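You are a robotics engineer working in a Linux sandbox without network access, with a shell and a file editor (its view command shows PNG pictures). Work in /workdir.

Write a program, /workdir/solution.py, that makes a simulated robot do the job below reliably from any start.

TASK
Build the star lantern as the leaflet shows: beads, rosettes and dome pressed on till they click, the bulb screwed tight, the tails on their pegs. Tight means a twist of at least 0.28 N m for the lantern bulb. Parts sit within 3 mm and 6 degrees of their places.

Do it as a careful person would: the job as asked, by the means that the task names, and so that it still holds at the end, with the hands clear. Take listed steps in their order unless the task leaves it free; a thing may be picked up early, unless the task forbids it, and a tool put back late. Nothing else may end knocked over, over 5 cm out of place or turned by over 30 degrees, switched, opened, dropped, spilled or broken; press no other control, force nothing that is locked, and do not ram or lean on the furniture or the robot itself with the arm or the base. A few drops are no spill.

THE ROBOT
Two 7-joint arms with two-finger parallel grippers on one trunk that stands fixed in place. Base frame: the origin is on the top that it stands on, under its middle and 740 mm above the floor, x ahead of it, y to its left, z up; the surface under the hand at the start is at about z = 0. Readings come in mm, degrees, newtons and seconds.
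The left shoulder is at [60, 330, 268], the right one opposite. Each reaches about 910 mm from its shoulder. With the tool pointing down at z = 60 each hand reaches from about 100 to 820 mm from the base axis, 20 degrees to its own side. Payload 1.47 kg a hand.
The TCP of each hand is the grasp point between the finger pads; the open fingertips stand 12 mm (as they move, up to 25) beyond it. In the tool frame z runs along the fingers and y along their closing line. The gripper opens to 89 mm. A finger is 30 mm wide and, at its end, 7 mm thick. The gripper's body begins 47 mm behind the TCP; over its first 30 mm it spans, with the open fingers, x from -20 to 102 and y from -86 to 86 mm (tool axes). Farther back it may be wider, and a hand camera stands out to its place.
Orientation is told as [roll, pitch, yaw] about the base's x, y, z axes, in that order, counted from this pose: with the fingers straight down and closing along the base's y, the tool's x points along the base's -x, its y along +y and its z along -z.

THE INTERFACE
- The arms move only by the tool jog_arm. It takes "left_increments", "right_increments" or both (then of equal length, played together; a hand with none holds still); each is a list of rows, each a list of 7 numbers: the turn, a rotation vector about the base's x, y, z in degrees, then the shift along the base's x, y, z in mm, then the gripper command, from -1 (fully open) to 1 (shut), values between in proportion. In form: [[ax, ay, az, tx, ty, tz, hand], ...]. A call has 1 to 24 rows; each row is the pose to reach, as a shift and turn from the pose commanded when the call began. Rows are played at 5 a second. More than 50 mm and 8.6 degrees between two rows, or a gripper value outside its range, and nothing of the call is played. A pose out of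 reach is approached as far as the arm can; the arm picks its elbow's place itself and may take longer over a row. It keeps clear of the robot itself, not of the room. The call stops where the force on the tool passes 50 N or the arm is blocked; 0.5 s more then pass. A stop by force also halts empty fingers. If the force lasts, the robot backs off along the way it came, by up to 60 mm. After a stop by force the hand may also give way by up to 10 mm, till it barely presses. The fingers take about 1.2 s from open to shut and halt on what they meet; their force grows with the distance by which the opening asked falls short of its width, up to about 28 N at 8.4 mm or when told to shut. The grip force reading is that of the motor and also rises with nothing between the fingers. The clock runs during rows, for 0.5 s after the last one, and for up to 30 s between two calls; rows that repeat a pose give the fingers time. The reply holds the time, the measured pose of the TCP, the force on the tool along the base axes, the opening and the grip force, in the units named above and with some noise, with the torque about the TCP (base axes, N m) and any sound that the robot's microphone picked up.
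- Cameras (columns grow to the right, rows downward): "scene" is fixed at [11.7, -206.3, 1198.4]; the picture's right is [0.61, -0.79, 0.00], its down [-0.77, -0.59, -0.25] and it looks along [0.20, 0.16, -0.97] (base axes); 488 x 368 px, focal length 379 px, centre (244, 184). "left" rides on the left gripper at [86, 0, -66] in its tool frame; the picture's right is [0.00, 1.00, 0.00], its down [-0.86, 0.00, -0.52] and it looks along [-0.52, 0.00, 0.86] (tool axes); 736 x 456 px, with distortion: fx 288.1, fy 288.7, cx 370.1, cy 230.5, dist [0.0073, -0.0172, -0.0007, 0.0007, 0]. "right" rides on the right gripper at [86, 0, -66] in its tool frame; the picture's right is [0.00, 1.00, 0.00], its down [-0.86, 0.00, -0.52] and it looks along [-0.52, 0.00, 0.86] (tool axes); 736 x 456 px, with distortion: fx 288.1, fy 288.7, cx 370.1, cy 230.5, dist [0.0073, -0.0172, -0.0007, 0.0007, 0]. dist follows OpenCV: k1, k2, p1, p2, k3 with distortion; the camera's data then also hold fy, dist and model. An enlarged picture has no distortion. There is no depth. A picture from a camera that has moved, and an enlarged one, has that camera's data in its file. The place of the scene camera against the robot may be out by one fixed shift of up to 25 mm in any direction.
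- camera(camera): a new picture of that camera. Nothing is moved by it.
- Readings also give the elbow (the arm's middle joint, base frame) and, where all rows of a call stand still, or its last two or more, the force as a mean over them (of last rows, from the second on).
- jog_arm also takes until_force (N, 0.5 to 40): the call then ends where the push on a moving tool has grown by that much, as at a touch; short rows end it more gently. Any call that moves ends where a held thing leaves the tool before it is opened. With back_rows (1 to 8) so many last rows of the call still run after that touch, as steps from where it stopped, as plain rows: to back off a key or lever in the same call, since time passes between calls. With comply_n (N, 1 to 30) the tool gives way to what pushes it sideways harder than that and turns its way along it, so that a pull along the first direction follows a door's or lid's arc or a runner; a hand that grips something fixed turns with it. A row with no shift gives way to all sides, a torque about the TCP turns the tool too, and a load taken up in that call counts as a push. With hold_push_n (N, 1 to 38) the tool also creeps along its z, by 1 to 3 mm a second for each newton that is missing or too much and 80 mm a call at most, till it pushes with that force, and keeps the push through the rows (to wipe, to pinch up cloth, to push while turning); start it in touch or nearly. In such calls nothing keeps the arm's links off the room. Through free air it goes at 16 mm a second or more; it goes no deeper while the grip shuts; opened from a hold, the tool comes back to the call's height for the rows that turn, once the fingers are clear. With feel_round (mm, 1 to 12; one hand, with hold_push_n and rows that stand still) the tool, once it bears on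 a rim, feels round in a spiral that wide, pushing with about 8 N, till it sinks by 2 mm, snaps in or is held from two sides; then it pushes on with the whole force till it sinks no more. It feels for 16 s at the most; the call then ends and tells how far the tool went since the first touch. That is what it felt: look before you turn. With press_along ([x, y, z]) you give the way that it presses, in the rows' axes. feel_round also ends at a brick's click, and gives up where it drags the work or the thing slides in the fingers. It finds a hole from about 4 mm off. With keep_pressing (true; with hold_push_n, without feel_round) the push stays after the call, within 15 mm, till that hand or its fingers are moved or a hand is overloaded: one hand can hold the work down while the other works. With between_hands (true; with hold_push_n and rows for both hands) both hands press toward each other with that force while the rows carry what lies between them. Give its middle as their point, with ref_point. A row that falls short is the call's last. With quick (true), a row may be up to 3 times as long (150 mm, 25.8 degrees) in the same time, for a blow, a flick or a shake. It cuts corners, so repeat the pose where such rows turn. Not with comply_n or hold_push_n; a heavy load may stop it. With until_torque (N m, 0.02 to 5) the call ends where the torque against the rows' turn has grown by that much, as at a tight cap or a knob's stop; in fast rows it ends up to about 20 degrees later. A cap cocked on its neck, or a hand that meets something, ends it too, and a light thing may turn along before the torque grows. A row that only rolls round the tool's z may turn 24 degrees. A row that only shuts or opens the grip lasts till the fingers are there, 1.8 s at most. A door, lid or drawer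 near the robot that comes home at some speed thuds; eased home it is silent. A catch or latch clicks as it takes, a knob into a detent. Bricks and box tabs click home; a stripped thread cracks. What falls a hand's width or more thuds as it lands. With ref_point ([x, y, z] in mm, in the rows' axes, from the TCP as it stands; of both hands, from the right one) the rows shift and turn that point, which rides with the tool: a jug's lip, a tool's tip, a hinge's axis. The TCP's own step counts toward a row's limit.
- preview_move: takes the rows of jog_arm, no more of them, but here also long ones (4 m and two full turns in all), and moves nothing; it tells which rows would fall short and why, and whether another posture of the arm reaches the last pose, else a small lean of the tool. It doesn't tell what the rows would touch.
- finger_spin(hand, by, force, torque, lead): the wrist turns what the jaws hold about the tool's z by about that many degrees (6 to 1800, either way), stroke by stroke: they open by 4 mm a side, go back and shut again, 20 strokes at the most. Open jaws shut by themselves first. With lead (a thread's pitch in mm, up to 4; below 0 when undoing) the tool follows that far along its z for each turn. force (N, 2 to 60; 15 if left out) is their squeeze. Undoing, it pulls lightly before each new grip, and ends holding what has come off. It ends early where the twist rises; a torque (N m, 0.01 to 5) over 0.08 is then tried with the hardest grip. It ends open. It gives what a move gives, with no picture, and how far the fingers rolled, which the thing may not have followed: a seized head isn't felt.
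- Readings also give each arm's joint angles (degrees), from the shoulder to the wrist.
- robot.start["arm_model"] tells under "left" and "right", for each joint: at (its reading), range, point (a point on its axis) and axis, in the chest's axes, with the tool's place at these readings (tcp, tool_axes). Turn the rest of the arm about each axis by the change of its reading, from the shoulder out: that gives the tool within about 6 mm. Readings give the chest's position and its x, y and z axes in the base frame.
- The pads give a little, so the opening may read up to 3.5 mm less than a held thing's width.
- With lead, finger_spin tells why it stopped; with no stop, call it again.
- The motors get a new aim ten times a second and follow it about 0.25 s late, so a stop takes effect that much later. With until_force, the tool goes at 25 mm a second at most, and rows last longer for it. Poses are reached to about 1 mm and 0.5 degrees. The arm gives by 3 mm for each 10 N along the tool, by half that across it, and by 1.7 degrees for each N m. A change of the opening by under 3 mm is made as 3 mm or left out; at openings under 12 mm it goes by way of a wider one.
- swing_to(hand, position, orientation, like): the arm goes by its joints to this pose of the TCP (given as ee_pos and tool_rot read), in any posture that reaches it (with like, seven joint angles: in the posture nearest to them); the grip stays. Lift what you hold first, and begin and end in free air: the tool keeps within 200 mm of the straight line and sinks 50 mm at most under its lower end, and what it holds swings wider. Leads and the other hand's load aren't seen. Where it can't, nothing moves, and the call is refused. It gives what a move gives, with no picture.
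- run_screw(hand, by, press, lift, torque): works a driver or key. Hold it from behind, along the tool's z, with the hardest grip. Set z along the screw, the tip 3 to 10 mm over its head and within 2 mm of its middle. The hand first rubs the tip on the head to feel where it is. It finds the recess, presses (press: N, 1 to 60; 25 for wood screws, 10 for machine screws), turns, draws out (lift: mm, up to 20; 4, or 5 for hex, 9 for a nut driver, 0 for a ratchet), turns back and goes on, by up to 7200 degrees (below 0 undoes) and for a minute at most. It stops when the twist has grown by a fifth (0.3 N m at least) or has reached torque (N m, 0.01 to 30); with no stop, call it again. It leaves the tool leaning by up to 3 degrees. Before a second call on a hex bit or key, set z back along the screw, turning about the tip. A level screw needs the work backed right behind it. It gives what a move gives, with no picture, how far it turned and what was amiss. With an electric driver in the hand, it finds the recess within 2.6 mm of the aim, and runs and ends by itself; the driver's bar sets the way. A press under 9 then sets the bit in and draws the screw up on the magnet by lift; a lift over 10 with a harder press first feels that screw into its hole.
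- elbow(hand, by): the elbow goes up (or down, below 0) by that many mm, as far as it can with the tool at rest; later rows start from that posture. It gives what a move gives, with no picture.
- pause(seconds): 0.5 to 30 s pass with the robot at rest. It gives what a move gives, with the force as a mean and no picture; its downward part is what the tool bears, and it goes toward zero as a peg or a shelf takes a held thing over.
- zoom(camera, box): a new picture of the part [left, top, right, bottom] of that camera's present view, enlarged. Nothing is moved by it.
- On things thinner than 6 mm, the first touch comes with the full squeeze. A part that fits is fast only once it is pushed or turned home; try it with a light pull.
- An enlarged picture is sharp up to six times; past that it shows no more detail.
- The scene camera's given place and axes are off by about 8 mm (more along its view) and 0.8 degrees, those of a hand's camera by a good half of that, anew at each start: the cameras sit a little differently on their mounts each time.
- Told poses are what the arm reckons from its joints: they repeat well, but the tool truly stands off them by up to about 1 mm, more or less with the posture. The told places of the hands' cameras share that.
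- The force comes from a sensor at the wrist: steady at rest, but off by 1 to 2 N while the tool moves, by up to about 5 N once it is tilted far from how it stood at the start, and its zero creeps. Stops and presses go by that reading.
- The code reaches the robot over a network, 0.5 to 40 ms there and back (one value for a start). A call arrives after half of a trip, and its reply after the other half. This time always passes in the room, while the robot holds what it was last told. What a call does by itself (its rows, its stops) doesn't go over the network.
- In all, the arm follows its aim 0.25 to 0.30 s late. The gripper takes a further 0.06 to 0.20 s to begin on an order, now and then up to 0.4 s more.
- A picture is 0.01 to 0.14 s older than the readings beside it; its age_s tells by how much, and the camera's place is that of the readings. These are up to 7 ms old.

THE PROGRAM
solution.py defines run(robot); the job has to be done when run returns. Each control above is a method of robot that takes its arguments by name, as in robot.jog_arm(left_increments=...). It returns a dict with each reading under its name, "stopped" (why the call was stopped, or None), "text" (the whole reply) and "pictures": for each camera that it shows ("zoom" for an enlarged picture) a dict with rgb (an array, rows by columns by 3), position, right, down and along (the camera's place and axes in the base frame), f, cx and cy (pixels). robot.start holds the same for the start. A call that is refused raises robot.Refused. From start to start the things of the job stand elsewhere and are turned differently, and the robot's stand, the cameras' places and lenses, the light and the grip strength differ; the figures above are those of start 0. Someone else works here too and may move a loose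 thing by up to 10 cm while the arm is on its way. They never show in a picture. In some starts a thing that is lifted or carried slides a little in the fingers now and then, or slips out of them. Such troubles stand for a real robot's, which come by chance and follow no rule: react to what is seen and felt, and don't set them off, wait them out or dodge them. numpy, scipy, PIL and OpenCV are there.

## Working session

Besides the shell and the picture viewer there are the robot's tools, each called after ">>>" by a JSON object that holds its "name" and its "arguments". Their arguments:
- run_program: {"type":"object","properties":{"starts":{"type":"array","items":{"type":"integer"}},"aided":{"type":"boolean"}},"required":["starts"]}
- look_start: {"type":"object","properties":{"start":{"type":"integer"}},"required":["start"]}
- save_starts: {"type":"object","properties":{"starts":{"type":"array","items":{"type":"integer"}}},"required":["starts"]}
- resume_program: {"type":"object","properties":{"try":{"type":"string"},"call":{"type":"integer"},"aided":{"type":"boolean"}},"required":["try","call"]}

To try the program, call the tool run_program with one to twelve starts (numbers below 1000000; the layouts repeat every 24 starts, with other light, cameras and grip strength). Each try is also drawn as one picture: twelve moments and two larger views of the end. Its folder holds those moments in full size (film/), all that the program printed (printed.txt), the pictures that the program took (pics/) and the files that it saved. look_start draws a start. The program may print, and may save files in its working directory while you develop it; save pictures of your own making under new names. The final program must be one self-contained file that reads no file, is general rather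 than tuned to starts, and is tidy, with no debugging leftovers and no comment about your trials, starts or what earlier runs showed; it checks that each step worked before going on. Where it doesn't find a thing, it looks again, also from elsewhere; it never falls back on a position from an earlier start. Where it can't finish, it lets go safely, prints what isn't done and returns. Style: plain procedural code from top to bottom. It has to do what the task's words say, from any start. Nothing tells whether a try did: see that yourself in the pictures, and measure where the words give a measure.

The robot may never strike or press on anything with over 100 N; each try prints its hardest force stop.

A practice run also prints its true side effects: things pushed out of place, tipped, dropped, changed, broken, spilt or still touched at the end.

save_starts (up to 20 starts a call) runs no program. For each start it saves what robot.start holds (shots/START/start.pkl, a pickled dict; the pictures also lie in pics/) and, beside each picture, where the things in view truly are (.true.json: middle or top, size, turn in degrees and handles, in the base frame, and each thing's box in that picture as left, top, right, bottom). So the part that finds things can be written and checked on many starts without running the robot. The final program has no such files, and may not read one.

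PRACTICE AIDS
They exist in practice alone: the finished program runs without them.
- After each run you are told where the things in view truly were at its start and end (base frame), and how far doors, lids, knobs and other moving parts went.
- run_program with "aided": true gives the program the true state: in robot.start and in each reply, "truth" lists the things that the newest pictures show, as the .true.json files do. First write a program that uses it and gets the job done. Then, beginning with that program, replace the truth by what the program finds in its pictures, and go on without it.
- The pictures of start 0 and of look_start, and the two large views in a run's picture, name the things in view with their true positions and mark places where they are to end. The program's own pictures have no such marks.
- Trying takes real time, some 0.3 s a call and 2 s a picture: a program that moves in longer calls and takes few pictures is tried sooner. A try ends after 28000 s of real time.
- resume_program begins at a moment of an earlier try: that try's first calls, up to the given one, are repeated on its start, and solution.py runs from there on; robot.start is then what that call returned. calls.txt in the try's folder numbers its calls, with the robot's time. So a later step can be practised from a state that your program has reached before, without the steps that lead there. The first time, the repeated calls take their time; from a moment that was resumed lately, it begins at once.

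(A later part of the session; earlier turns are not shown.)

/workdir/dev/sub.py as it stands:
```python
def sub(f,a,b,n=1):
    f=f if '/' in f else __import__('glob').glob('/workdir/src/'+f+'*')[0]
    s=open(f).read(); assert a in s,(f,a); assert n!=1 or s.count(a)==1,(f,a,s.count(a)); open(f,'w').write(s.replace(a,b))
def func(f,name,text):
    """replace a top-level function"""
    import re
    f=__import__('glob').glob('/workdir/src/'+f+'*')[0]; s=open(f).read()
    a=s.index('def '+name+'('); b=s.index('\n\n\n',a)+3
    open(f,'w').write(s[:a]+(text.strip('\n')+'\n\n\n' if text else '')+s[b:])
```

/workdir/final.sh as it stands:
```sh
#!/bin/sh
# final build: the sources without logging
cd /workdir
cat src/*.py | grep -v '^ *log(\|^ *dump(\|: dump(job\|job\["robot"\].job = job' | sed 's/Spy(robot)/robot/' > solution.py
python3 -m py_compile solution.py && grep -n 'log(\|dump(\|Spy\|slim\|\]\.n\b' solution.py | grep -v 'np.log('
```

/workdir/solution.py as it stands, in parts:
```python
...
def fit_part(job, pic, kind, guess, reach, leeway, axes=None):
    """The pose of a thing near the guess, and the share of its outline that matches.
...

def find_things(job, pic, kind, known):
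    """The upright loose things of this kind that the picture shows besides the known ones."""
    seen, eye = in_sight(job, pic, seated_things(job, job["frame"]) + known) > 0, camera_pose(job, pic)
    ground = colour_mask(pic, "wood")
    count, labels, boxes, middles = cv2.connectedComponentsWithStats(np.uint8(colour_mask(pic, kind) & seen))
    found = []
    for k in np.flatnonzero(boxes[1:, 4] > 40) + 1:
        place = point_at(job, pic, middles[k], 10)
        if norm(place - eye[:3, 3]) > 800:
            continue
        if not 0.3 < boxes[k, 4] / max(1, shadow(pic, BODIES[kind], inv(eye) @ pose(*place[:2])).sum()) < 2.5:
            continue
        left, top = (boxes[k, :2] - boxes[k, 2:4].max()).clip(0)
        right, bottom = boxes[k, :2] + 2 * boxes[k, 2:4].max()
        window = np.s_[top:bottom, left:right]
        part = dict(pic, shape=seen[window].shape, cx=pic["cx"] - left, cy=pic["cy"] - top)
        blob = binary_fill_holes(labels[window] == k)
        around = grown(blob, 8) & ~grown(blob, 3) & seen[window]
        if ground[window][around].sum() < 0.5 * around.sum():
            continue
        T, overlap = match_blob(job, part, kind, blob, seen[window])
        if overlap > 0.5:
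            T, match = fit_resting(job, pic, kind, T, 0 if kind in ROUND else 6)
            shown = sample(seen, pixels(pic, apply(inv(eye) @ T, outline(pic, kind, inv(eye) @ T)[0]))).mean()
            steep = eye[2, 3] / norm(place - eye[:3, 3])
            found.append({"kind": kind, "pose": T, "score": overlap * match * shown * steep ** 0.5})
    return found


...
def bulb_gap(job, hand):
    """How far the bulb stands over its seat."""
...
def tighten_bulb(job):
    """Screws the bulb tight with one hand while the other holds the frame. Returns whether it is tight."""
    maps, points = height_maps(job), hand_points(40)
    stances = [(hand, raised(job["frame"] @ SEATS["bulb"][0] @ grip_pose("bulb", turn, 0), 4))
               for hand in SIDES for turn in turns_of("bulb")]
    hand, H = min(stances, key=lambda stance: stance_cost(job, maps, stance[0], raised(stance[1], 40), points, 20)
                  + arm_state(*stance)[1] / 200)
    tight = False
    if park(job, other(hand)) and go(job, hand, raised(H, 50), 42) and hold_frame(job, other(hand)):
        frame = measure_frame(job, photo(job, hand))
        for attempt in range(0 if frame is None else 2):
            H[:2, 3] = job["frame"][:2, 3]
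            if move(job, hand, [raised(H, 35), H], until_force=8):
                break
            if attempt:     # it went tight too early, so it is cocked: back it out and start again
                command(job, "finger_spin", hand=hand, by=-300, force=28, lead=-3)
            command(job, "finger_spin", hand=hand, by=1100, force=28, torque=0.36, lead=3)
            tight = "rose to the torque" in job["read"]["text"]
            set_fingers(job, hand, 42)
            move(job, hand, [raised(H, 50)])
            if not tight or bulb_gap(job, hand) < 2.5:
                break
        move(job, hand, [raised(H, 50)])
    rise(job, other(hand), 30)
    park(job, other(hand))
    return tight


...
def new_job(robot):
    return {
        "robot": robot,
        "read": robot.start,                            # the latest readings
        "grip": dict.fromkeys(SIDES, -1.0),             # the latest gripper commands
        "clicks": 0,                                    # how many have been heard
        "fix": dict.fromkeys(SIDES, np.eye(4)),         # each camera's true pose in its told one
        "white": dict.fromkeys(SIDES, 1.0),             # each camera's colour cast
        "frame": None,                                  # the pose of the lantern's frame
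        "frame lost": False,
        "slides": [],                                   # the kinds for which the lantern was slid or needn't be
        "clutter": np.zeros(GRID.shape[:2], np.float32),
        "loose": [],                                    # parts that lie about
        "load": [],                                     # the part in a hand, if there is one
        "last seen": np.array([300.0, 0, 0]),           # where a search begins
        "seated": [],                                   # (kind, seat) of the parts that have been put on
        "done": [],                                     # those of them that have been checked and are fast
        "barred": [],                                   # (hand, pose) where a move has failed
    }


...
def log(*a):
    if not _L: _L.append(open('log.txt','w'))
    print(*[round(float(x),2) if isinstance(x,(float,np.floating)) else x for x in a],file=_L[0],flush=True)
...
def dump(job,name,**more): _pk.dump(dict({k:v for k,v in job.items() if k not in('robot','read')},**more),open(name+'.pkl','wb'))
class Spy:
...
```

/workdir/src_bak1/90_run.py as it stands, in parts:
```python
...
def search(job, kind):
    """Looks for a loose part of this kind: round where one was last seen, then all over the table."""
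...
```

>>> {"name": "run_program", "arguments": {"starts": [156,138,123,124,135,121,122,143]}}

```text
start 156: the program ran to its end; ended at 951 s after 470 calls; force stops 0; side effects: none; picture: runs/039_start156/film.png
truly, at the start (base frame, mm): lantern frame middle [323.0, -226.0, 21.0], turned -90.0 degrees; red star point middle [203.0, -20.0, 10.0], turned -7.0 degrees; red star point middle [227.0, 84.0, 10.0], turned 40.0 degrees; red star point middle [104.0, 147.0, 10.0], turned -120.0 degrees; red star point middle [279.0, 341.0, 10.0], turned -116.0 degrees; red star point middle [396.0, 26.0, 10.0], turned 11.0 degrees; blue collar middle [498.0, 342.0, 9.0], turned -91.0 degrees; pink lantern tail middle [379.0, 165.0, 7.0], turned 55.0 degrees; pink lantern tail middle [533.0, 156.0, 7.0], turned 46.0 degrees; yellow bead middle [343.0, -405.0, 9.0], turned 99.0 degrees; green rosette middle [321.0, -630.0, 9.0], turned -51.0 degrees; yellow bead middle [618.0, -436.0, 9.0], turned 9.0 degrees; green rosette middle [378.0, -569.0, 9.0], turned 88.0 degrees; yellow bead middle [194.0, -547.0, 9.0], turned 171.0 degrees; green rosette middle [181.0, -413.0, 9.0], turned 62.0 degrees; yellow bead middle [521.0, -498.0, 9.0], turned -93.0 degrees
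truly, at the end (base frame, mm): lantern frame middle [361.0, -212.0, 21.0], turned -90.0 degrees; red star point middle [389.0, -287.0, 16.0], turned -72.0 degrees; red star point middle [389.0, -137.0, 16.0], turned 72.0 degrees; red star point middle [301.0, -258.0, 16.0], turned -144.0 degrees; red star point middle [300.0, -166.0, 16.0], turned 144.0 degrees; red star point middle [443.0, -212.0, 16.0], turned 0.0 degrees; blue collar middle [364.0, -212.0, 23.0], turned -151.0 degrees; pink lantern tail middle [198.0, -132.0, 11.0], turned -180.0 degrees; pink lantern tail middle [198.0, -293.0, 11.0], turned -180.0 degrees; yellow bead middle [396.0, -310.0, 23.0], turned 105.0 degrees; green rosette middle [334.0, -304.0, 15.0], turned 50.0 degrees; yellow bead middle [281.0, -273.0, 23.0], turned 142.0 degrees; green rosette middle [334.0, -120.0, 15.0], turned 166.0 degrees; yellow bead middle [396.0, -114.0, 23.0], turned -58.0 degrees; green rosette middle [267.0, -212.0, 15.0], turned 179.0 degrees; yellow bead middle [467.0, -212.0, 23.0], turned -74.0 degrees
The lantern is built.

start 138: the program ran to its end; ended at 1030 s after 493 calls; force stops 0; side effects: none; picture: runs/039_start138/film.png
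truly, at the start (base frame, mm): lantern frame middle [269.0, -113.0, 21.0], turned 8.0 degrees; red star point middle [257.0, 131.0, 10.0], turned 9.0 degrees; red star point middle [140.0, 190.0, 10.0], turned -93.0 degrees; red star point middle [497.0, 464.0, 10.0], turned -138.0 degrees; red star point middle [292.0, 449.0, 10.0], turned 40.0 degrees; red star point middle [412.0, 150.0, 10.0], turned 111.0 degrees; blue collar middle [413.0, 285.0, 9.0], turned -99.0 degrees; pink lantern tail middle [430.0, 375.0, 7.0], turned -180.0 degrees; pink lantern tail middle [604.0, 335.0, 7.0], turned -167.0 degrees; yellow bead middle [528.0, -346.0, 9.0], turned -161.0 degrees; green rosette middle [305.0, -402.0, 9.0], turned 162.0 degrees; yellow bead middle [458.0, -164.0, 9.0], turned -5.0 degrees; green rosette middle [630.0, -306.0, 9.0], turned -91.0 degrees; yellow bead middle [354.0, -340.0, 9.0], turned -130.0 degrees; green rosette middle [400.0, -402.0, 9.0], turned -180.0 degrees; yellow bead middle [279.0, -490.0, 9.0], turned -43.0 degrees
truly, at the end (base frame, mm): lantern frame middle [266.0, -75.0, 21.0], turned 6.0 degrees; red star point middle [189.0, -54.0, 16.0], turned 168.0 degrees; red star point middle [225.0, -139.0, 16.0], turned -120.0 degrees; red star point middle [258.0, 7.0, 16.0], turned 95.0 degrees; red star point middle [318.0, -130.0, 16.0], turned -49.0 degrees; red star point middle [338.0, -40.0, 16.0], turned 23.0 degrees; blue collar middle [266.0, -72.0, 23.0], turned -153.0 degrees; pink lantern tail middle [362.0, -229.0, 11.0], turned -84.0 degrees; pink lantern tail middle [202.0, -245.0, 11.0], turned -85.0 degrees; yellow bead middle [360.0, -30.0, 23.0], turned -137.0 degrees; green rosette middle [275.0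, -168.0, 15.0], turned -147.0 degrees; yellow bead middle [256.0, 31.0, 23.0], turned 59.0 degrees; green rosette middle [360.0, -92.0, 15.0], turned -44.0 degrees; yellow bead middle [334.0, -148.0, 23.0], turned 168.0 degrees; green rosette middle [315.0, 12.0, 15.0], turned -168.0 degrees; yellow bead middle [165.0, -49.0, 23.0], turned -26.0 degrees
The lantern is built.

start 123: the program ran to its end; ended at 983 s after 479 calls; force stops 0; side effects: none; picture: runs/039_start123/film.png
truly, at the start (base frame, mm): lantern frame middle [359.0, -225.0, 21.0], turned -90.0 degrees; red star point middle [147.0, -90.0, 10.0], turned -46.0 degrees; red star point middle [226.0, 77.0, 10.0], turned -2.0 degrees; red star point middle [389.0, 178.0, 10.0], turned -36.0 degrees; red star point middle [225.0, 344.0, 10.0], turned 68.0 degrees; red star point middle [521.0, 146.0, 10.0], turned -99.0 degrees; blue collar middle [396.0, 49.0, 9.0], turned -94.0 degrees; pink lantern tail middle [545.0, 287.0, 7.0], turned -149.0 degrees; pink lantern tail middle [392.0, 352.0, 7.0], turned -81.0 degrees; yellow bead middle [194.0, -433.0, 9.0], turned 66.0 degrees; green rosette middle [461.0, -515.0, 9.0], turned 72.0 degrees; yellow bead middle [157.0, -272.0, 9.0], turned 85.0 degrees; green rosette middle [334.0, -489.0, 9.0], turned -105.0 degrees; yellow bead middle [249.0, -432.0, 9.0], turned -27.0 degrees; green rosette middle [586.0, -501.0, 9.0], turned -83.0 degrees; yellow bead middle [210.0, -515.0, 9.0], turned 79.0 degrees
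truly, at the end (base frame, mm): lantern frame middle [367.0, -226.0, 21.0], turned -92.0 degrees; red star point middle [306.0, -270.0, 16.0], turned -146.0 degrees; red star point middle [449.0, -227.0, 16.0], turned -2.0 degrees; red star point middle [397.0, -151.0, 16.0], turned 71.0 degrees; red star point middle [393.0, -301.0, 16.0], turned -74.0 degrees; red star point middle [308.0, -179.0, 16.0], turned 142.0 degrees; blue collar middle [370.0, -226.0, 23.0], turned -130.0 degrees; pink lantern tail middle [206.0, -141.0, 11.0], turned 179.0 degrees; pink lantern tail middle [202.0, -302.0, 11.0], turned 179.0 degrees; yellow bead middle [289.0, -163.0, 23.0], turned -120.0 degrees; green rosette middle [450.0, -171.0, 15.0], turned 78.0 degrees; yellow bead middle [285.0, -284.0, 23.0], turned 144.0 degrees; green rosette middle [273.0, -223.0, 15.0], turned -77.0 degrees; yellow bead middle [400.0, -324.0, 23.0], turned -72.0 degrees; green rosette middle [343.0, -133.0, 15.0], turned -40.0 degrees; yellow bead middle [405.0, -129.0, 23.0], turned -167.0 degrees
The lantern is built.

start 124: the program ran to its end; ended at 882 s after 415 calls; force stops 0; side effects: none; picture: runs/039_start124/film.png
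truly, at the start (base frame, mm): lantern frame middle [359.0, -225.0, 21.0], turned -90.0 degrees; red star point middle [259.0, 85.0, 10.0], turned 4.0 degrees; red star point middle [189.0, 193.0, 10.0], turned -160.0 degrees; red star point middle [422.0, -1.0, 10.0], turned -40.0 degrees; red star point middle [218.0, 381.0, 10.0], turned -144.0 degrees; red star point middle [552.0, 152.0, 10.0], turned -4.0 degrees; blue collar middle [378.0, 128.0, 9.0], turned -178.0 degrees; pink lantern tail middle [520.0, 231.0, 7.0], turned 173.0 degrees; pink lantern tail middle [498.0, 344.0, 7.0], turned -65.0 degrees; yellow bead middle [506.0, -469.0, 9.0], turned 95.0 degrees; green rosette middle [280.0, -499.0, 9.0], turned 155.0 degrees; yellow bead middle [370.0, -559.0, 9.0], turned -86.0 degrees; green rosette middle [218.0, -543.0, 9.0], turned 62.0 degrees; yellow bead middle [330.0, -485.0, 9.0], turned 174.0 degrees; green rosette middle [356.0, -620.0, 9.0], turned 73.0 degrees; yellow bead middle [533.0, -556.0, 9.0], turned -36.0 degrees
truly, at the end (base frame, mm): lantern frame middle [367.0, -217.0, 21.0], turned -92.0 degrees; red star point middle [449.0, -219.0, 16.0], turned -2.0 degrees; red star point middle [305.0, -260.0, 16.0], turned -145.0 degrees; red star point middle [308.0, -169.0, 16.0], turned 142.0 degrees; red star point middle [392.0, -293.0, 16.0], turned -74.0 degrees; blue collar middle [370.0, -217.0, 23.0], turned 150.0 degrees; pink lantern tail middle [206.0, -131.0, 11.0], turned 178.0 degrees; pink lantern tail middle [201.0, -291.0, 11.0], turned 178.0 degrees; green rosette middle [446.0, -276.0, 15.0], turned -137.0 degrees; yellow bead middle [289.0, -153.0, 23.0], turned -123.0 degrees; green rosette middle [337.0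, -308.0, 15.0], turned 132.0 degrees; yellow bead middle [398.0, -316.0, 23.0], turned 84.0 degrees; green rosette middle [273.0, -213.0, 15.0], turned -96.0 degrees; yellow bead middle [473.0, -220.0, 23.0], turned -6.0 degrees; green rosette middle [343.0, -123.0, 15.0], turned -140.0 degrees; yellow bead middle [285.0, -274.0, 23.0], turned 171.0 degrees
The lantern is built.

start 135: the program ran to its end; ended at 920 s after 430 calls; force stops 0; side effects: none; picture: runs/039_start135/film.png
truly, at the start (base frame, mm): lantern frame middle [303.0, -142.0, 21.0], turned 95.0 degrees; red star point middle [288.0, 75.0, 10.0], turned -4.0 degrees; red star point middle [280.0, 157.0, 10.0], turned 0.0 degrees; red star point middle [447.0, 126.0, 10.0], turned 117.0 degrees; blue collar middle [629.0, 171.0, 9.0], turned 157.0 degrees; pink lantern tail middle [408.0, 240.0, 7.0], turned 159.0 degrees; pink lantern tail middle [367.0, 381.0, 7.0], turned 18.0 degrees; yellow bead middle [457.0, -556.0, 9.0], turned 9.0 degrees; green rosette middle [161.0, -418.0, 9.0], turned 137.0 degrees; yellow bead middle [376.0, -364.0, 9.0], turned -11.0 degrees; green rosette middle [585.0, -415.0, 9.0], turned -48.0 degrees; yellow bead middle [466.0, -337.0, 9.0], turned -124.0 degrees; green rosette middle [248.0, -603.0, 9.0], turned -123.0 degrees; yellow bead middle [318.0, -448.0, 9.0], turned -37.0 degrees; green rosette middle [171.0, -525.0, 9.0], turned 33.0 degrees; yellow bead middle [236.0, -381.0, 9.0], turned -81.0 degrees
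truly, at the end (base frame, mm): lantern frame middle [271.0, -152.0, 21.0], turned 94.0 degrees; red star point middle [327.0, -101.0, 16.0], turned 40.0 degrees; red star point middle [334.0, -192.0, 16.0], turned -32.0 degrees; red star point middle [249.0, -228.0, 16.0], turned -104.0 degrees; red star point middle [189.0, -158.0, 16.0], turned -176.0 degrees; red star point middle [238.0, -80.0, 16.0], turned 112.0 degrees; blue collar middle [268.0, -153.0, 23.0], turned 27.0 degrees; pink lantern tail middle [439.0, -220.0, 11.0], turned 4.0 degrees; pink lantern tail middle [427.0, -60.0, 11.0], turned 4.0 degrees; yellow bead middle [228.0, -57.0, 23.0], turned -168.0 degrees; green rosette middle [193.0, -215.0, 15.0], turned 163.0 degrees; yellow bead middle [346.0, -85.0, 23.0], turned 60.0 degrees; green rosette middle [185.0, -101.0, 15.0], turned -170.0 degrees; yellow bead middle [243.0, -252.0, 23.0], turned 75.0 degrees; green rosette middle [364.0, -145.0, 15.0], turned 0.0 degrees; yellow bead middle [355.0, -206.0, 23.0], turned -35.0 degrees
The lantern is built.

start 121: the program ran to its end; ended at 932 s after 458 calls; force stops 0; side effects: none; picture: runs/039_start121/film.png
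truly, at the start (base frame, mm): lantern frame middle [377.0, -106.0, 21.0], turned -88.0 degrees; red star point middle [522.0, 389.0, 10.0], turned 84.0 degrees; red star point middle [246.0, 129.0, 10.0], turned -10.0 degrees; red star point middle [642.0, 236.0, 10.0], turned -3.0 degrees; red star point middle [236.0, 444.0, 10.0], turned -113.0 degrees; red star point middle [268.0, 283.0, 10.0], turned -59.0 degrees; blue collar middle [412.0, 277.0, 9.0], turned -90.0 degrees; pink lantern tail middle [442.0, 151.0, 7.0], turned -89.0 degrees; pink lantern tail middle [392.0, 481.0, 7.0], turned 136.0 degrees; yellow bead middle [466.0, -298.0, 9.0], turned -3.0 degrees; green rosette middle [181.0, -192.0, 9.0], turned -74.0 degrees; yellow bead middle [545.0, -287.0, 9.0], turned 72.0 degrees; green rosette middle [252.0, -306.0, 9.0], turned -160.0 degrees; yellow bead middle [155.0, -296.0, 9.0], turned -22.0 degrees; green rosette middle [506.0, -383.0, 9.0], turned 170.0 degrees; yellow bead middle [287.0, -440.0, 9.0], turned 44.0 degrees
truly, at the end (base frame, mm): lantern frame middle [376.0, -108.0, 21.0], turned -89.0 degrees; red star point middle [458.0, -107.0, 16.0], turned 1.0 degrees; red star point middle [405.0, -183.0, 16.0], turned -71.0 degrees; red star point middle [403.0, -32.0, 16.0], turned 73.0 degrees; red star point middle [315.0, -63.0, 16.0], turned 145.0 degrees; red star point middle [316.0, -155.0, 16.0], turned -143.0 degrees; blue collar middle [380.0, -108.0, 23.0], turned -134.0 degrees; pink lantern tail middle [212.0, -30.0, 11.0], turned -179.0 degrees; pink lantern tail middle [214.0, -191.0, 11.0], turned -179.0 degrees; yellow bead middle [409.0, -9.0, 23.0], turned 71.0 degrees; green rosette middle [457.0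, -50.0, 15.0], turned -67.0 degrees; yellow bead middle [295.0, -49.0, 23.0], turned 157.0 degrees; green rosette middle [348.0, -16.0, 15.0], turned -126.0 degrees; yellow bead middle [482.0, -106.0, 23.0], turned -110.0 degrees; green rosette middle [459.0, -164.0, 15.0], turned -164.0 degrees; yellow bead middle [297.0, -170.0, 23.0], turned 126.0 degrees
The lantern is built.

start 122: the program ran to its end; ended at 876 s after 412 calls; force stops 0; side effects: none; picture: runs/039_start122/film.png
truly, at the start (base frame, mm): lantern frame middle [284.0, -192.0, 21.0], turned 173.0 degrees; red star point middle [384.0, 79.0, 10.0], turned -112.0 degrees; red star point middle [246.0, 180.0, 10.0], turned -44.0 degrees; red star point middle [200.0, 365.0, 10.0], turned -62.0 degrees; red star point middle [501.0, 171.0, 10.0], turned -87.0 degrees; blue collar middle [372.0, 376.0, 9.0], turned 86.0 degrees; pink lantern tail middle [402.0, 219.0, 7.0], turned -47.0 degrees; pink lantern tail middle [545.0, 332.0, 7.0], turned -178.0 degrees; yellow bead middle [544.0, -481.0, 9.0], turned -164.0 degrees; green rosette middle [88.0, -485.0, 9.0], turned 179.0 degrees; yellow bead middle [264.0, -416.0, 9.0], turned 165.0 degrees; green rosette middle [321.0, -430.0, 9.0], turned -24.0 degrees; yellow bead middle [486.0, -183.0, 9.0], turned -94.0 degrees; green rosette middle [129.0, -542.0, 9.0], turned -177.0 degrees; yellow bead middle [335.0, -378.0, 9.0], turned -80.0 degrees; green rosette middle [480.0, -282.0, 9.0], turned 151.0 degrees
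truly, at the end (base frame, mm): lantern frame middle [286.0, -195.0, 21.0], turned 172.0 degrees; red star point middle [340.0, -142.0, 16.0], turned 46.0 degrees; red star point middle [275.0, -277.0, 16.0], turned -98.0 degrees; red star point middle [248.0, -130.0, 16.0], turned 118.0 degrees; red star point middle [208.0, -212.0, 16.0], turned -170.0 degrees; red star point middle [356.0, -232.0, 16.0], turned -25.0 degrees; blue collar middle [285.0, -199.0, 23.0], turned 4.0 degrees; pink lantern tail middle [228.0, -23.0, 11.0], turned 83.0 degrees; pink lantern tail middle [387.0, -44.0, 11.0], turned 83.0 degrees; yellow bead middle [357.0, -124.0, 23.0], turned -98.0 degrees; green rosette middle [219.0, -268.0, 15.0], turned -119.0 degrees; yellow bead middle [184.0, -217.0, 23.0], turned -155.0 degrees; green rosette middle [381.0, -181.0, 15.0], turned 61.0 degrees; yellow bead middle [272.0, -300.0, 23.0], turned -71.0 degrees; green rosette middle [198.0, -156.0, 15.0], turned -69.0 degrees; yellow bead middle [378.0, -243.0, 23.0], turned -178.0 degrees
The lantern is built.

start 143: the program ran to its end; ended at 959 s after 447 calls; force stops 0; side effects: none; picture: runs/039_start143/film.png
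truly, at the start (base frame, mm): lantern frame middle [264.0, -133.0, 21.0], turned 176.0 degrees; red star point middle [298.0, 102.0, 10.0], turned -3.0 degrees; red star point middle [403.0, 171.0, 10.0], turned -94.0 degrees; red star point middle [184.0, 382.0, 10.0], turned 101.0 degrees; red star point middle [508.0, 60.0, 10.0], turned -11.0 degrees; blue collar middle [526.0, 184.0, 9.0], turned -24.0 degrees; pink lantern tail middle [364.0, 311.0, 7.0], turned 25.0 degrees; pink lantern tail middle [495.0, 378.0, 7.0], turned -172.0 degrees; yellow bead middle [471.0, -346.0, 9.0], turned -144.0 degrees; green rosette middle [335.0, -451.0, 9.0], turned 125.0 degrees; yellow bead middle [553.0, -475.0, 9.0], turned -112.0 degrees; green rosette middle [142.0, -547.0, 9.0], turned -1.0 degrees; yellow bead middle [417.0, -325.0, 9.0], turned 58.0 degrees; green rosette middle [402.0, -535.0, 9.0], turned 129.0 degrees; yellow bead middle [221.0, -421.0, 9.0], turned 45.0 degrees; green rosette middle [269.0, -333.0, 9.0], turned -133.0 degrees
truly, at the end (base frame, mm): lantern frame middle [266.0, -135.0, 21.0], turned 175.0 degrees; red star point middle [317.0, -80.0, 16.0], turned 49.0 degrees; red star point middle [338.0, -170.0, 16.0], turned -23.0 degrees; red star point middle [189.0, -157.0, 16.0], turned -167.0 degrees; red star point middle [260.0, -217.0, 16.0], turned -95.0 degrees; red star point middle [225.0, -71.0, 16.0], turned 121.0 degrees; blue collar middle [266.0, -139.0, 23.0], turned -74.0 degrees; pink lantern tail middle [200.0, 34.0, 11.0], turned 85.0 degrees; pink lantern tail middle [361.0, 20.0, 11.0], turned 85.0 degrees; yellow bead middle [213.0, -50.0, 23.0], turned -23.0 degrees; green rosette middle [316.0, -222.0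, 15.0], turned -174.0 degrees; yellow bead middle [257.0, -241.0, 23.0], turned -19.0 degrees; green rosette middle [177.0, -101.0, 15.0], turned 126.0 degrees; yellow bead middle [334.0, -61.0, 23.0], turned 108.0 degrees; green rosette middle [360.0, -117.0, 15.0], turned -128.0 degrees; yellow bead middle [166.0, -162.0, 23.0], turned 86.0 degrees
The lantern is built.
```

```bash
cd /workdir && python3 dev/rep.py runs/039_* | cut -c1-900; cat runs/039_start156/printed.txt | cut -c1-300 | head; tail -3 runs/039_start156/calls.txt | cut -c1-200
```

```text
039_start121 calib1.3 found20 min1.9 ....|@120 poL c66* held@131(2.5 -2.1 -2.8 t2 m.76) .++++|@215 beR c32* +.+++++|@342 buR c1 spin400 spin460 [gap 1.09 .94] |@377 doR c3 chk(8 m.17 c.00) any@400(z-1 t0 .94/.94) +.|@432 taL c4 [inspect 3 [] [.64, .8, .53, .92, .0, .76, .86]] |
039_start122 calib.3 found20 min3.3 .|@71 poL c3 chk(0 m.54 c.97) |@86 poL c3 sit(.8 m.59 c.96) .|@115 poL c54* .|@148 beR c2 t7.0 <snap> ++++|@224 coL c4 chk(9 m.91 c.83) +++++|@320 buR c1 spin400 spin483 [gap .94 .93] +|@373 taL c3 sit(.8 m.57 c.88) |@389 taR c4 [inspect 3 [] [.68, .85, .54, .93, .0, .77, .87]] |
039_start123 calib.9 found20 min3.1 ...|@106 poR c4 chk(3 m.33 c.72) any@132(z0 t1 .90/.78) .|@145 poL c21* .++++|@239 beR c25* +.++++|@346 roR c11 t6.3 <snap> |@363 buR c14* |@378 buR c0 spin400 spin459 [gap 1.13 .95] |@413 doR c10 <snap> [shift tail [8. .] 32.83 7.17] .|@454 taL c13 [inspect 3 [] [.55, .82, .54, .92, .0, .76, .88]] |
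039_start124 calib.9 found20 min2.0 .....+++++|@217 coL c3 chk(10 m.97 c.83) +++++|@313 buR c3 spin400 spin460 [gap 1.03 .97] |@349 doR c4 <snap> [shift tail [1.71 11.89] 47.02 8.88] |@374 taL c3 chk(12 m.79 c.95) |@390 taL c14 [inspect 3 [] [.53, .8, .54, .93, .0, .77, .89]] |
039_start135 calib.6 found20 min2.8 ...|@104 poL c4 chk(11 m.72 c.96) |@118 poL c16 chk(0 m.52 c.95) +++++.++++|@296 roR c31* +|@327 buR c0 spin400 spin468 [gap 1.05 .92] |@363 doR c4 <snap> [shift tail [-33.26  -7.07] 1268.9 7.31] .|@406 taL c3 [inspect 3 [] [.52, .83, .54, .93, .0, .76, .89]] |
039_start138 calib.5 found20 min2.4 ....|@125 poL c18* STOP@134(SLIP) any@156(z-1 t0 .97/.88) .+|@189 beR c3 t7.7 <snap> +++.++++|@333 roR c42* +|@365 buR c13* |@379 buR c1 spin400 spin482 [gap 1.11 .96] |@412 doR c4 <snap> [shift tail [-4.39 41.77] 623.66 17.33] .|@455 taL c24* |@470 taR c13 [inspect 3 [] [.51, .85, .54, .94, .0, .73, .88]] |
039_start143 calib.4 found20 min3.0 .|@75 poL c3 chk(1 m.60 c.98) |@91 poL c3 chk(0 m.30 c.74) any@117(z0 t1 .95/.78) ..|@149 poL c82* .++|@211 beR c4 <snap> sit(.6 m.53 c.81) ++.+++++|@355 buR c1 spin400 spin483 [gap 1.1 .94] +.|@423 taR c4 [inspect 3 [] [.68, .82, .53, .93, .0, .76, .89]] |
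039_start156 calib.8 found20 min2.5 .|@75 poR c3 any@104(z-1 t1 .95/.65) ..|@135 poL c4 held@147(.8 .1 -5.8 t7 m.86) |@154 poL c17* chk(1 m.62 c.98) |@169 poR c4 held@181(-.5 .4 -3.5 t3 m.90) +++++.+++|@329 roR c15 t7.9 <snap> +|@369 buR c0 spin400 spin475 [gap 1.08 .97] |@405 doR c4 <snap> [shift tail [38.37 17.08] 7111.29 24.52] |@430 taL c4 chk(12 m.84 c.96) |@446 taL c14 held@457(-1.0 -.1 .8 t3 m.83) [inspect 3 [] [.51, .82, .53, .92, .0, .76, .87]] |
The lantern is built.
468 947.9 s jog_arm
469 947.9 s camera
470 951.5 s swing_to
```

```bash
cd /workdir && ./final.sh; cat > dev/lint.py <<'EOF'
import ast,re
src=open('/workdir/solution.py').read(); tree=ast.parse(src)
for fn in [n for n in tree.body if isinstance(n,ast.FunctionDef)]:
    st={n.id for n in ast.walk(fn) if isinstance(n,ast.Name) and isinstance(n.ctx,ast.Store)}|{a.arg for n in ast.walk(fn) if isinstance(n,ast.arguments) for a in n.args}
    ld={n.id for n in ast.walk(fn) if isinstance(n,ast.Name) and isinstance(n.ctx,ast.Load)}
    if st-ld-{'_'}: print('unused in',fn.name,st-ld-{'_'})
tops=[n.name for n in tree.body if isinstance(n,ast.FunctionDef)]+[t.id for n in tree.body if isinstance(n,ast.Assign) for x in n.targets for t in ast.walk(x) if isinstance(t,ast.Name)]
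loads={n.id for n in ast.walk(tree) if isinstance(n,ast.Name) and isinstance(n.ctx,ast.Load)}
print('unused tops',[t for t in tops if t not in loads])
print('long',[i+1 for i,l in enumerate(src.split('\n')) if len(l)>120])
print('keys',sorted(set(re.findall(r'job\["([^"]+)"\]',src))))
print('blank runs',len(re.findall(r'\n\n\n\n',src)),repr(src[-60:]))
print([l.strip() for l in src.split('\n') if re.search(r'open\(|pickle|truth|print\(|debug|TODO',l)])
EOF
python3 dev/lint.py; grep -n "#" solution.py | grep -v "# ----" | cut -c1-170; grep -n "def bulb_gap" -A 10 src/*.py | cut -c1-160; tail -5 src/90_run.py | cat -A | cut -c1-120
```

```text
unused in find_things {'count'}
unused in bulb_gap {'match'}
unused tops ['run']
long []
keys ['barred', 'clicks', 'clutter', 'done', 'fix', 'frame', 'frame lost', 'grip', 'home', 'last seen', 'load', 'loose', 'read', 'robot', 'seated', 'slides', 'white']
blank runs 0 '" + ", ".join(left) if left else "The lantern is built.")\n\n\n'
['def footprint(corners):', 'heights[grown(footprint(body), 4)] = 0', 'np.maximum(heights, body[:, 2].max(), out=heights, where=footprint(body))', 'below = footprint(aim + lathe((radius_of(kind) + 5, 0)))', 'print("The lantern\'s frame wasn\'t found.")', 'print("The robot refused a move:", refusal)', 'print("Not fitted: " + ", ".join(left) if left else "The lantern is built.")']
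88:# Each thing is a union of convex bodies, with its origin on its underside where it is gripped.
98:BULB_TOP = lathe((13.5, 28), (13.5, 35), (11, 42), (5, 46))      # lower down the glass takes the table's colour
102:         "collar": [(0, 18, 19.75)]}        # x, z, radius
106:# The least and most hue and the least saturation of each colour.
109:# Where each kind is gripped: how far along its x, how high the fingertips stay, and its width there.
112:# The places on the frame, and the height at which a part on its way down first meets its peg.
121:# How far over its seat a part may stop and yet be on its peg, ready to be let go, pressed or screwed home.
180:FRAME_BODIES = HUB + TABS + PEGS + [lathe((137, 6))]        # as an obstacle it has no gaps
185:DOWN = np.diag([-1.0, 1.0, -1.0, 1.0])      # the tool with its fingers straight down
186:MOUNT = pose(86.5, 0, -66, pitch=-31.15) @ pose(yaw=90)      # a hand's camera in its tool frame, as built
576:            elif doubts and not any(thing is new for new in fresh):      # kept only till something surer turns up
613:WRIST = 246.6       # from the TCP
928:# The bearings of each sweep, counted outward, and the hand's distances, twists and pitches at each bearing.
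1155:        job["seated"].append((kind, 0))     # it has dropped into its socket
1168:LEANS = np.array([0, 7, -7, 14, -14, 21, -21, 28, -28, 35, -35, 44])      # about the fingers' closing line
1169:ROLLS = (0, 12, -12)        # about a long part's axis; such a grip is only good for moving the part to a better spot
1285:        for turn, lean in itertools.product(turns_of(kind), (0, 35, -35)):      # nearly a ball, any side gets it out
1465:        # The loaded arm gives way outward, so it is aimed inward; drawn in it is stiff, so it goes more slowly.
1514:    if kind == "bulb":      # after its first turn it stands in the socket by itself
1566:            if attempt:     # it went tight too early, so it is cocked: back it out and start again
1700:        "read": robot.start,                            # the latest readings
1701:        "grip": dict.fromkeys(SIDES, -1.0),             # the latest gripper commands
1702:        "clicks": 0,                                    # how many have been heard
1703:        "fix": dict.fromkeys(SIDES, np.eye(4)),         # each camera's true pose in its told one
1704:        "white": dict.fromkeys(SIDES, 1.0),             # each camera's colour cast
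1705:        "frame": None,                                  # the pose of the lantern's frame
1707:        "slides": [],                                   # the kinds for which the lantern was slid or needn't be
1709:        "loose": [],                                    # parts that lie about
1710:        "load": [],                                     # the part in a hand, if there is one
1711:        "last seen": np.array([300.0, 0, 0]),           # where a search begins
1712:        "seated": [],                                   # (kind, seat) of the parts that have been put on
1713:        "done": [],                                     # those of them that have been checked and are fast
1714:        "barred": [],                                   # (hand, pose) where a move has failed
src/85_bulb.py:20:def bulb_gap(job, hand):
src/85_bulb.py-21-    """How far the bulb stands over its seat."""
src/85_bulb.py-22-    pic = photo(job, hand)
src/85_bulb.py-23-    frame = measure_frame(job, pic)
src/85_bulb.py-24-    S = (job["frame"] if frame is None else frame) @ SEATS["bulb"][0]
src/85_bulb.py-25-    pic = close_up(job, pic, apply(S, corners_of("bulb")))
src/85_bulb.py-26-    T, match = fit_part(job, pic, "bulb", raised(S, 3), [0, 0, 6, 0, 0, 0], [0.3, 0.3, 9, 0.3, 0.3, 0.01])
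src/85_bulb.py-27-    log("gap", T[2, 3] - S[2, 3], match)
src/85_bulb.py-28-    return T[2, 3] - S[2, 3]
src/85_bulb.py-29-
src/85_bulb.py-30-
    left = [f"{count} x {kind}" for kind in COUNTS$
            if (count := sum((kind, seat) not in job["done"] for seat in range(COUNTS[kind])))]$
    print("Not fitted: " + ", ".join(left) if left else "The lantern is built.")$
$
$
```

```bash
cd /workdir && python3 - <<'EOF'
exec(open('dev/sub.py').read())
import glob
sub('85','T, match = fit_part(job, pic, "bulb"','T, _ = fit_part(job, pic, "bulb"')
sub('85','log("gap", T[2, 3] - S[2, 3], match)','log("gap", T[2, 3] - S[2, 3], _)')
sub('85','''            tight = "rose to the torque" in job["read"]["text"]
''','''            stopped = "rose to the torque" in job["read"]["text"]
''')
sub('85','''            if not tight or bulb_gap(job, hand) < 2.5:
''','''            tight = stopped and bulb_gap(job, hand) < 2.5
            if tight or not stopped:
''')
f=[f for f in glob.glob('src/*.py') if 'def find_things' in open(f).read()][0]
sub(f,'count, labels, boxes, middles = cv2','_, labels, boxes, middles = cv2')
sub('90','''        "frame lost": False,
''','''        "home": None,                                   # where the frame lay before the robot slid it
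        "frame lost": False,                            # whether the last look at the frame missed it
''')
EOF
cat > final.sh <<'EOF'
#!/bin/sh
# final build: the sources without logging
cd /workdir
cat src/*.py | grep -v '^ *log(\|^ *dump(\|: dump(job\|job\["robot"\].job = job' | sed 's/Spy(robot)/robot/' | python3 -c "import sys; print(sys.stdin.read().rstrip())" > solution.py
python3 -m py_compile solution.py && grep -n 'log(\|dump(\|Spy\|slim\|\]\.n\b' solution.py | grep -v 'np.log('
python3 dev/lint.py | head -5
EOF
./final.sh; grep -n "def tighten_bulb" -A 30 solution.py; md5sum solution.py
```

```text
unused tops ['run']
long []
keys ['barred', 'clicks', 'clutter', 'done', 'fix', 'frame', 'frame lost', 'grip', 'home', 'last seen', 'load', 'loose', 'read', 'robot', 'seated', 'slides', 'white']
blank runs 0 ': " + ", ".join(left) if left else "The lantern is built.")\n'
['def footprint(corners):', 'heights[grown(footprint(body), 4)] = 0', 'np.maximum(heights, body[:, 2].max(), out=heights, where=footprint(body))', 'below = footprint(aim + lathe((radius_of(kind) + 5, 0)))', 'print("The lantern\'s frame wasn\'t found.")', 'print("The robot refused a move:", refusal)', 'print("Not fitted: " + ", ".join(left) if left else "The lantern is built.")']
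1552:def tighten_bulb(job):
1553-    """Screws the bulb tight with one hand while the other holds the frame. Returns whether it is tight."""
1554-    maps, points = height_maps(job), hand_points(40)
1555-    stances = [(hand, raised(job["frame"] @ SEATS["bulb"][0] @ grip_pose("bulb", turn, 0), 4))
1556-               for hand in SIDES for turn in turns_of("bulb")]
1557-    hand, H = min(stances, key=lambda stance: stance_cost(job, maps, stance[0], raised(stance[1], 40), points, 20)
1558-                  + arm_state(*stance)[1] / 200)
1559-    tight = False
1560-    if park(job, other(hand)) and go(job, hand, raised(H, 50), 42) and hold_frame(job, other(hand)):
1561-        frame = measure_frame(job, photo(job, hand))
1562-        for attempt in range(0 if frame is None else 2):
1563-            H[:2, 3] = job["frame"][:2, 3]
1564-            if move(job, hand, [raised(H, 35), H], until_force=8):
1565-                break
1566-            if attempt:     # it went tight too early, so it is cocked: back it out and start again
1567-                command(job, "finger_spin", hand=hand, by=-300, force=28, lead=-3)
1568-            command(job, "finger_spin", hand=hand, by=1100, force=28, torque=0.36, lead=3)
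1569-            stopped = "rose to the torque" in job["read"]["text"]
1570-            set_fingers(job, hand, 42)
1571-            move(job, hand, [raised(H, 50)])
1572-            tight = stopped and bulb_gap(job, hand) < 2.5
1573-            if tight or not stopped:
1574-                break
1575-        move(job, hand, [raised(H, 50)])
1576-    rise(job, other(hand), 30)
1577-    park(job, other(hand))
1578-    return tight
1579-
1580-
1581-# ---------------------------------------------------------------- making room round the lantern
1582-
32735be157fe9e38afb28d6e601048f1  solution.py
```

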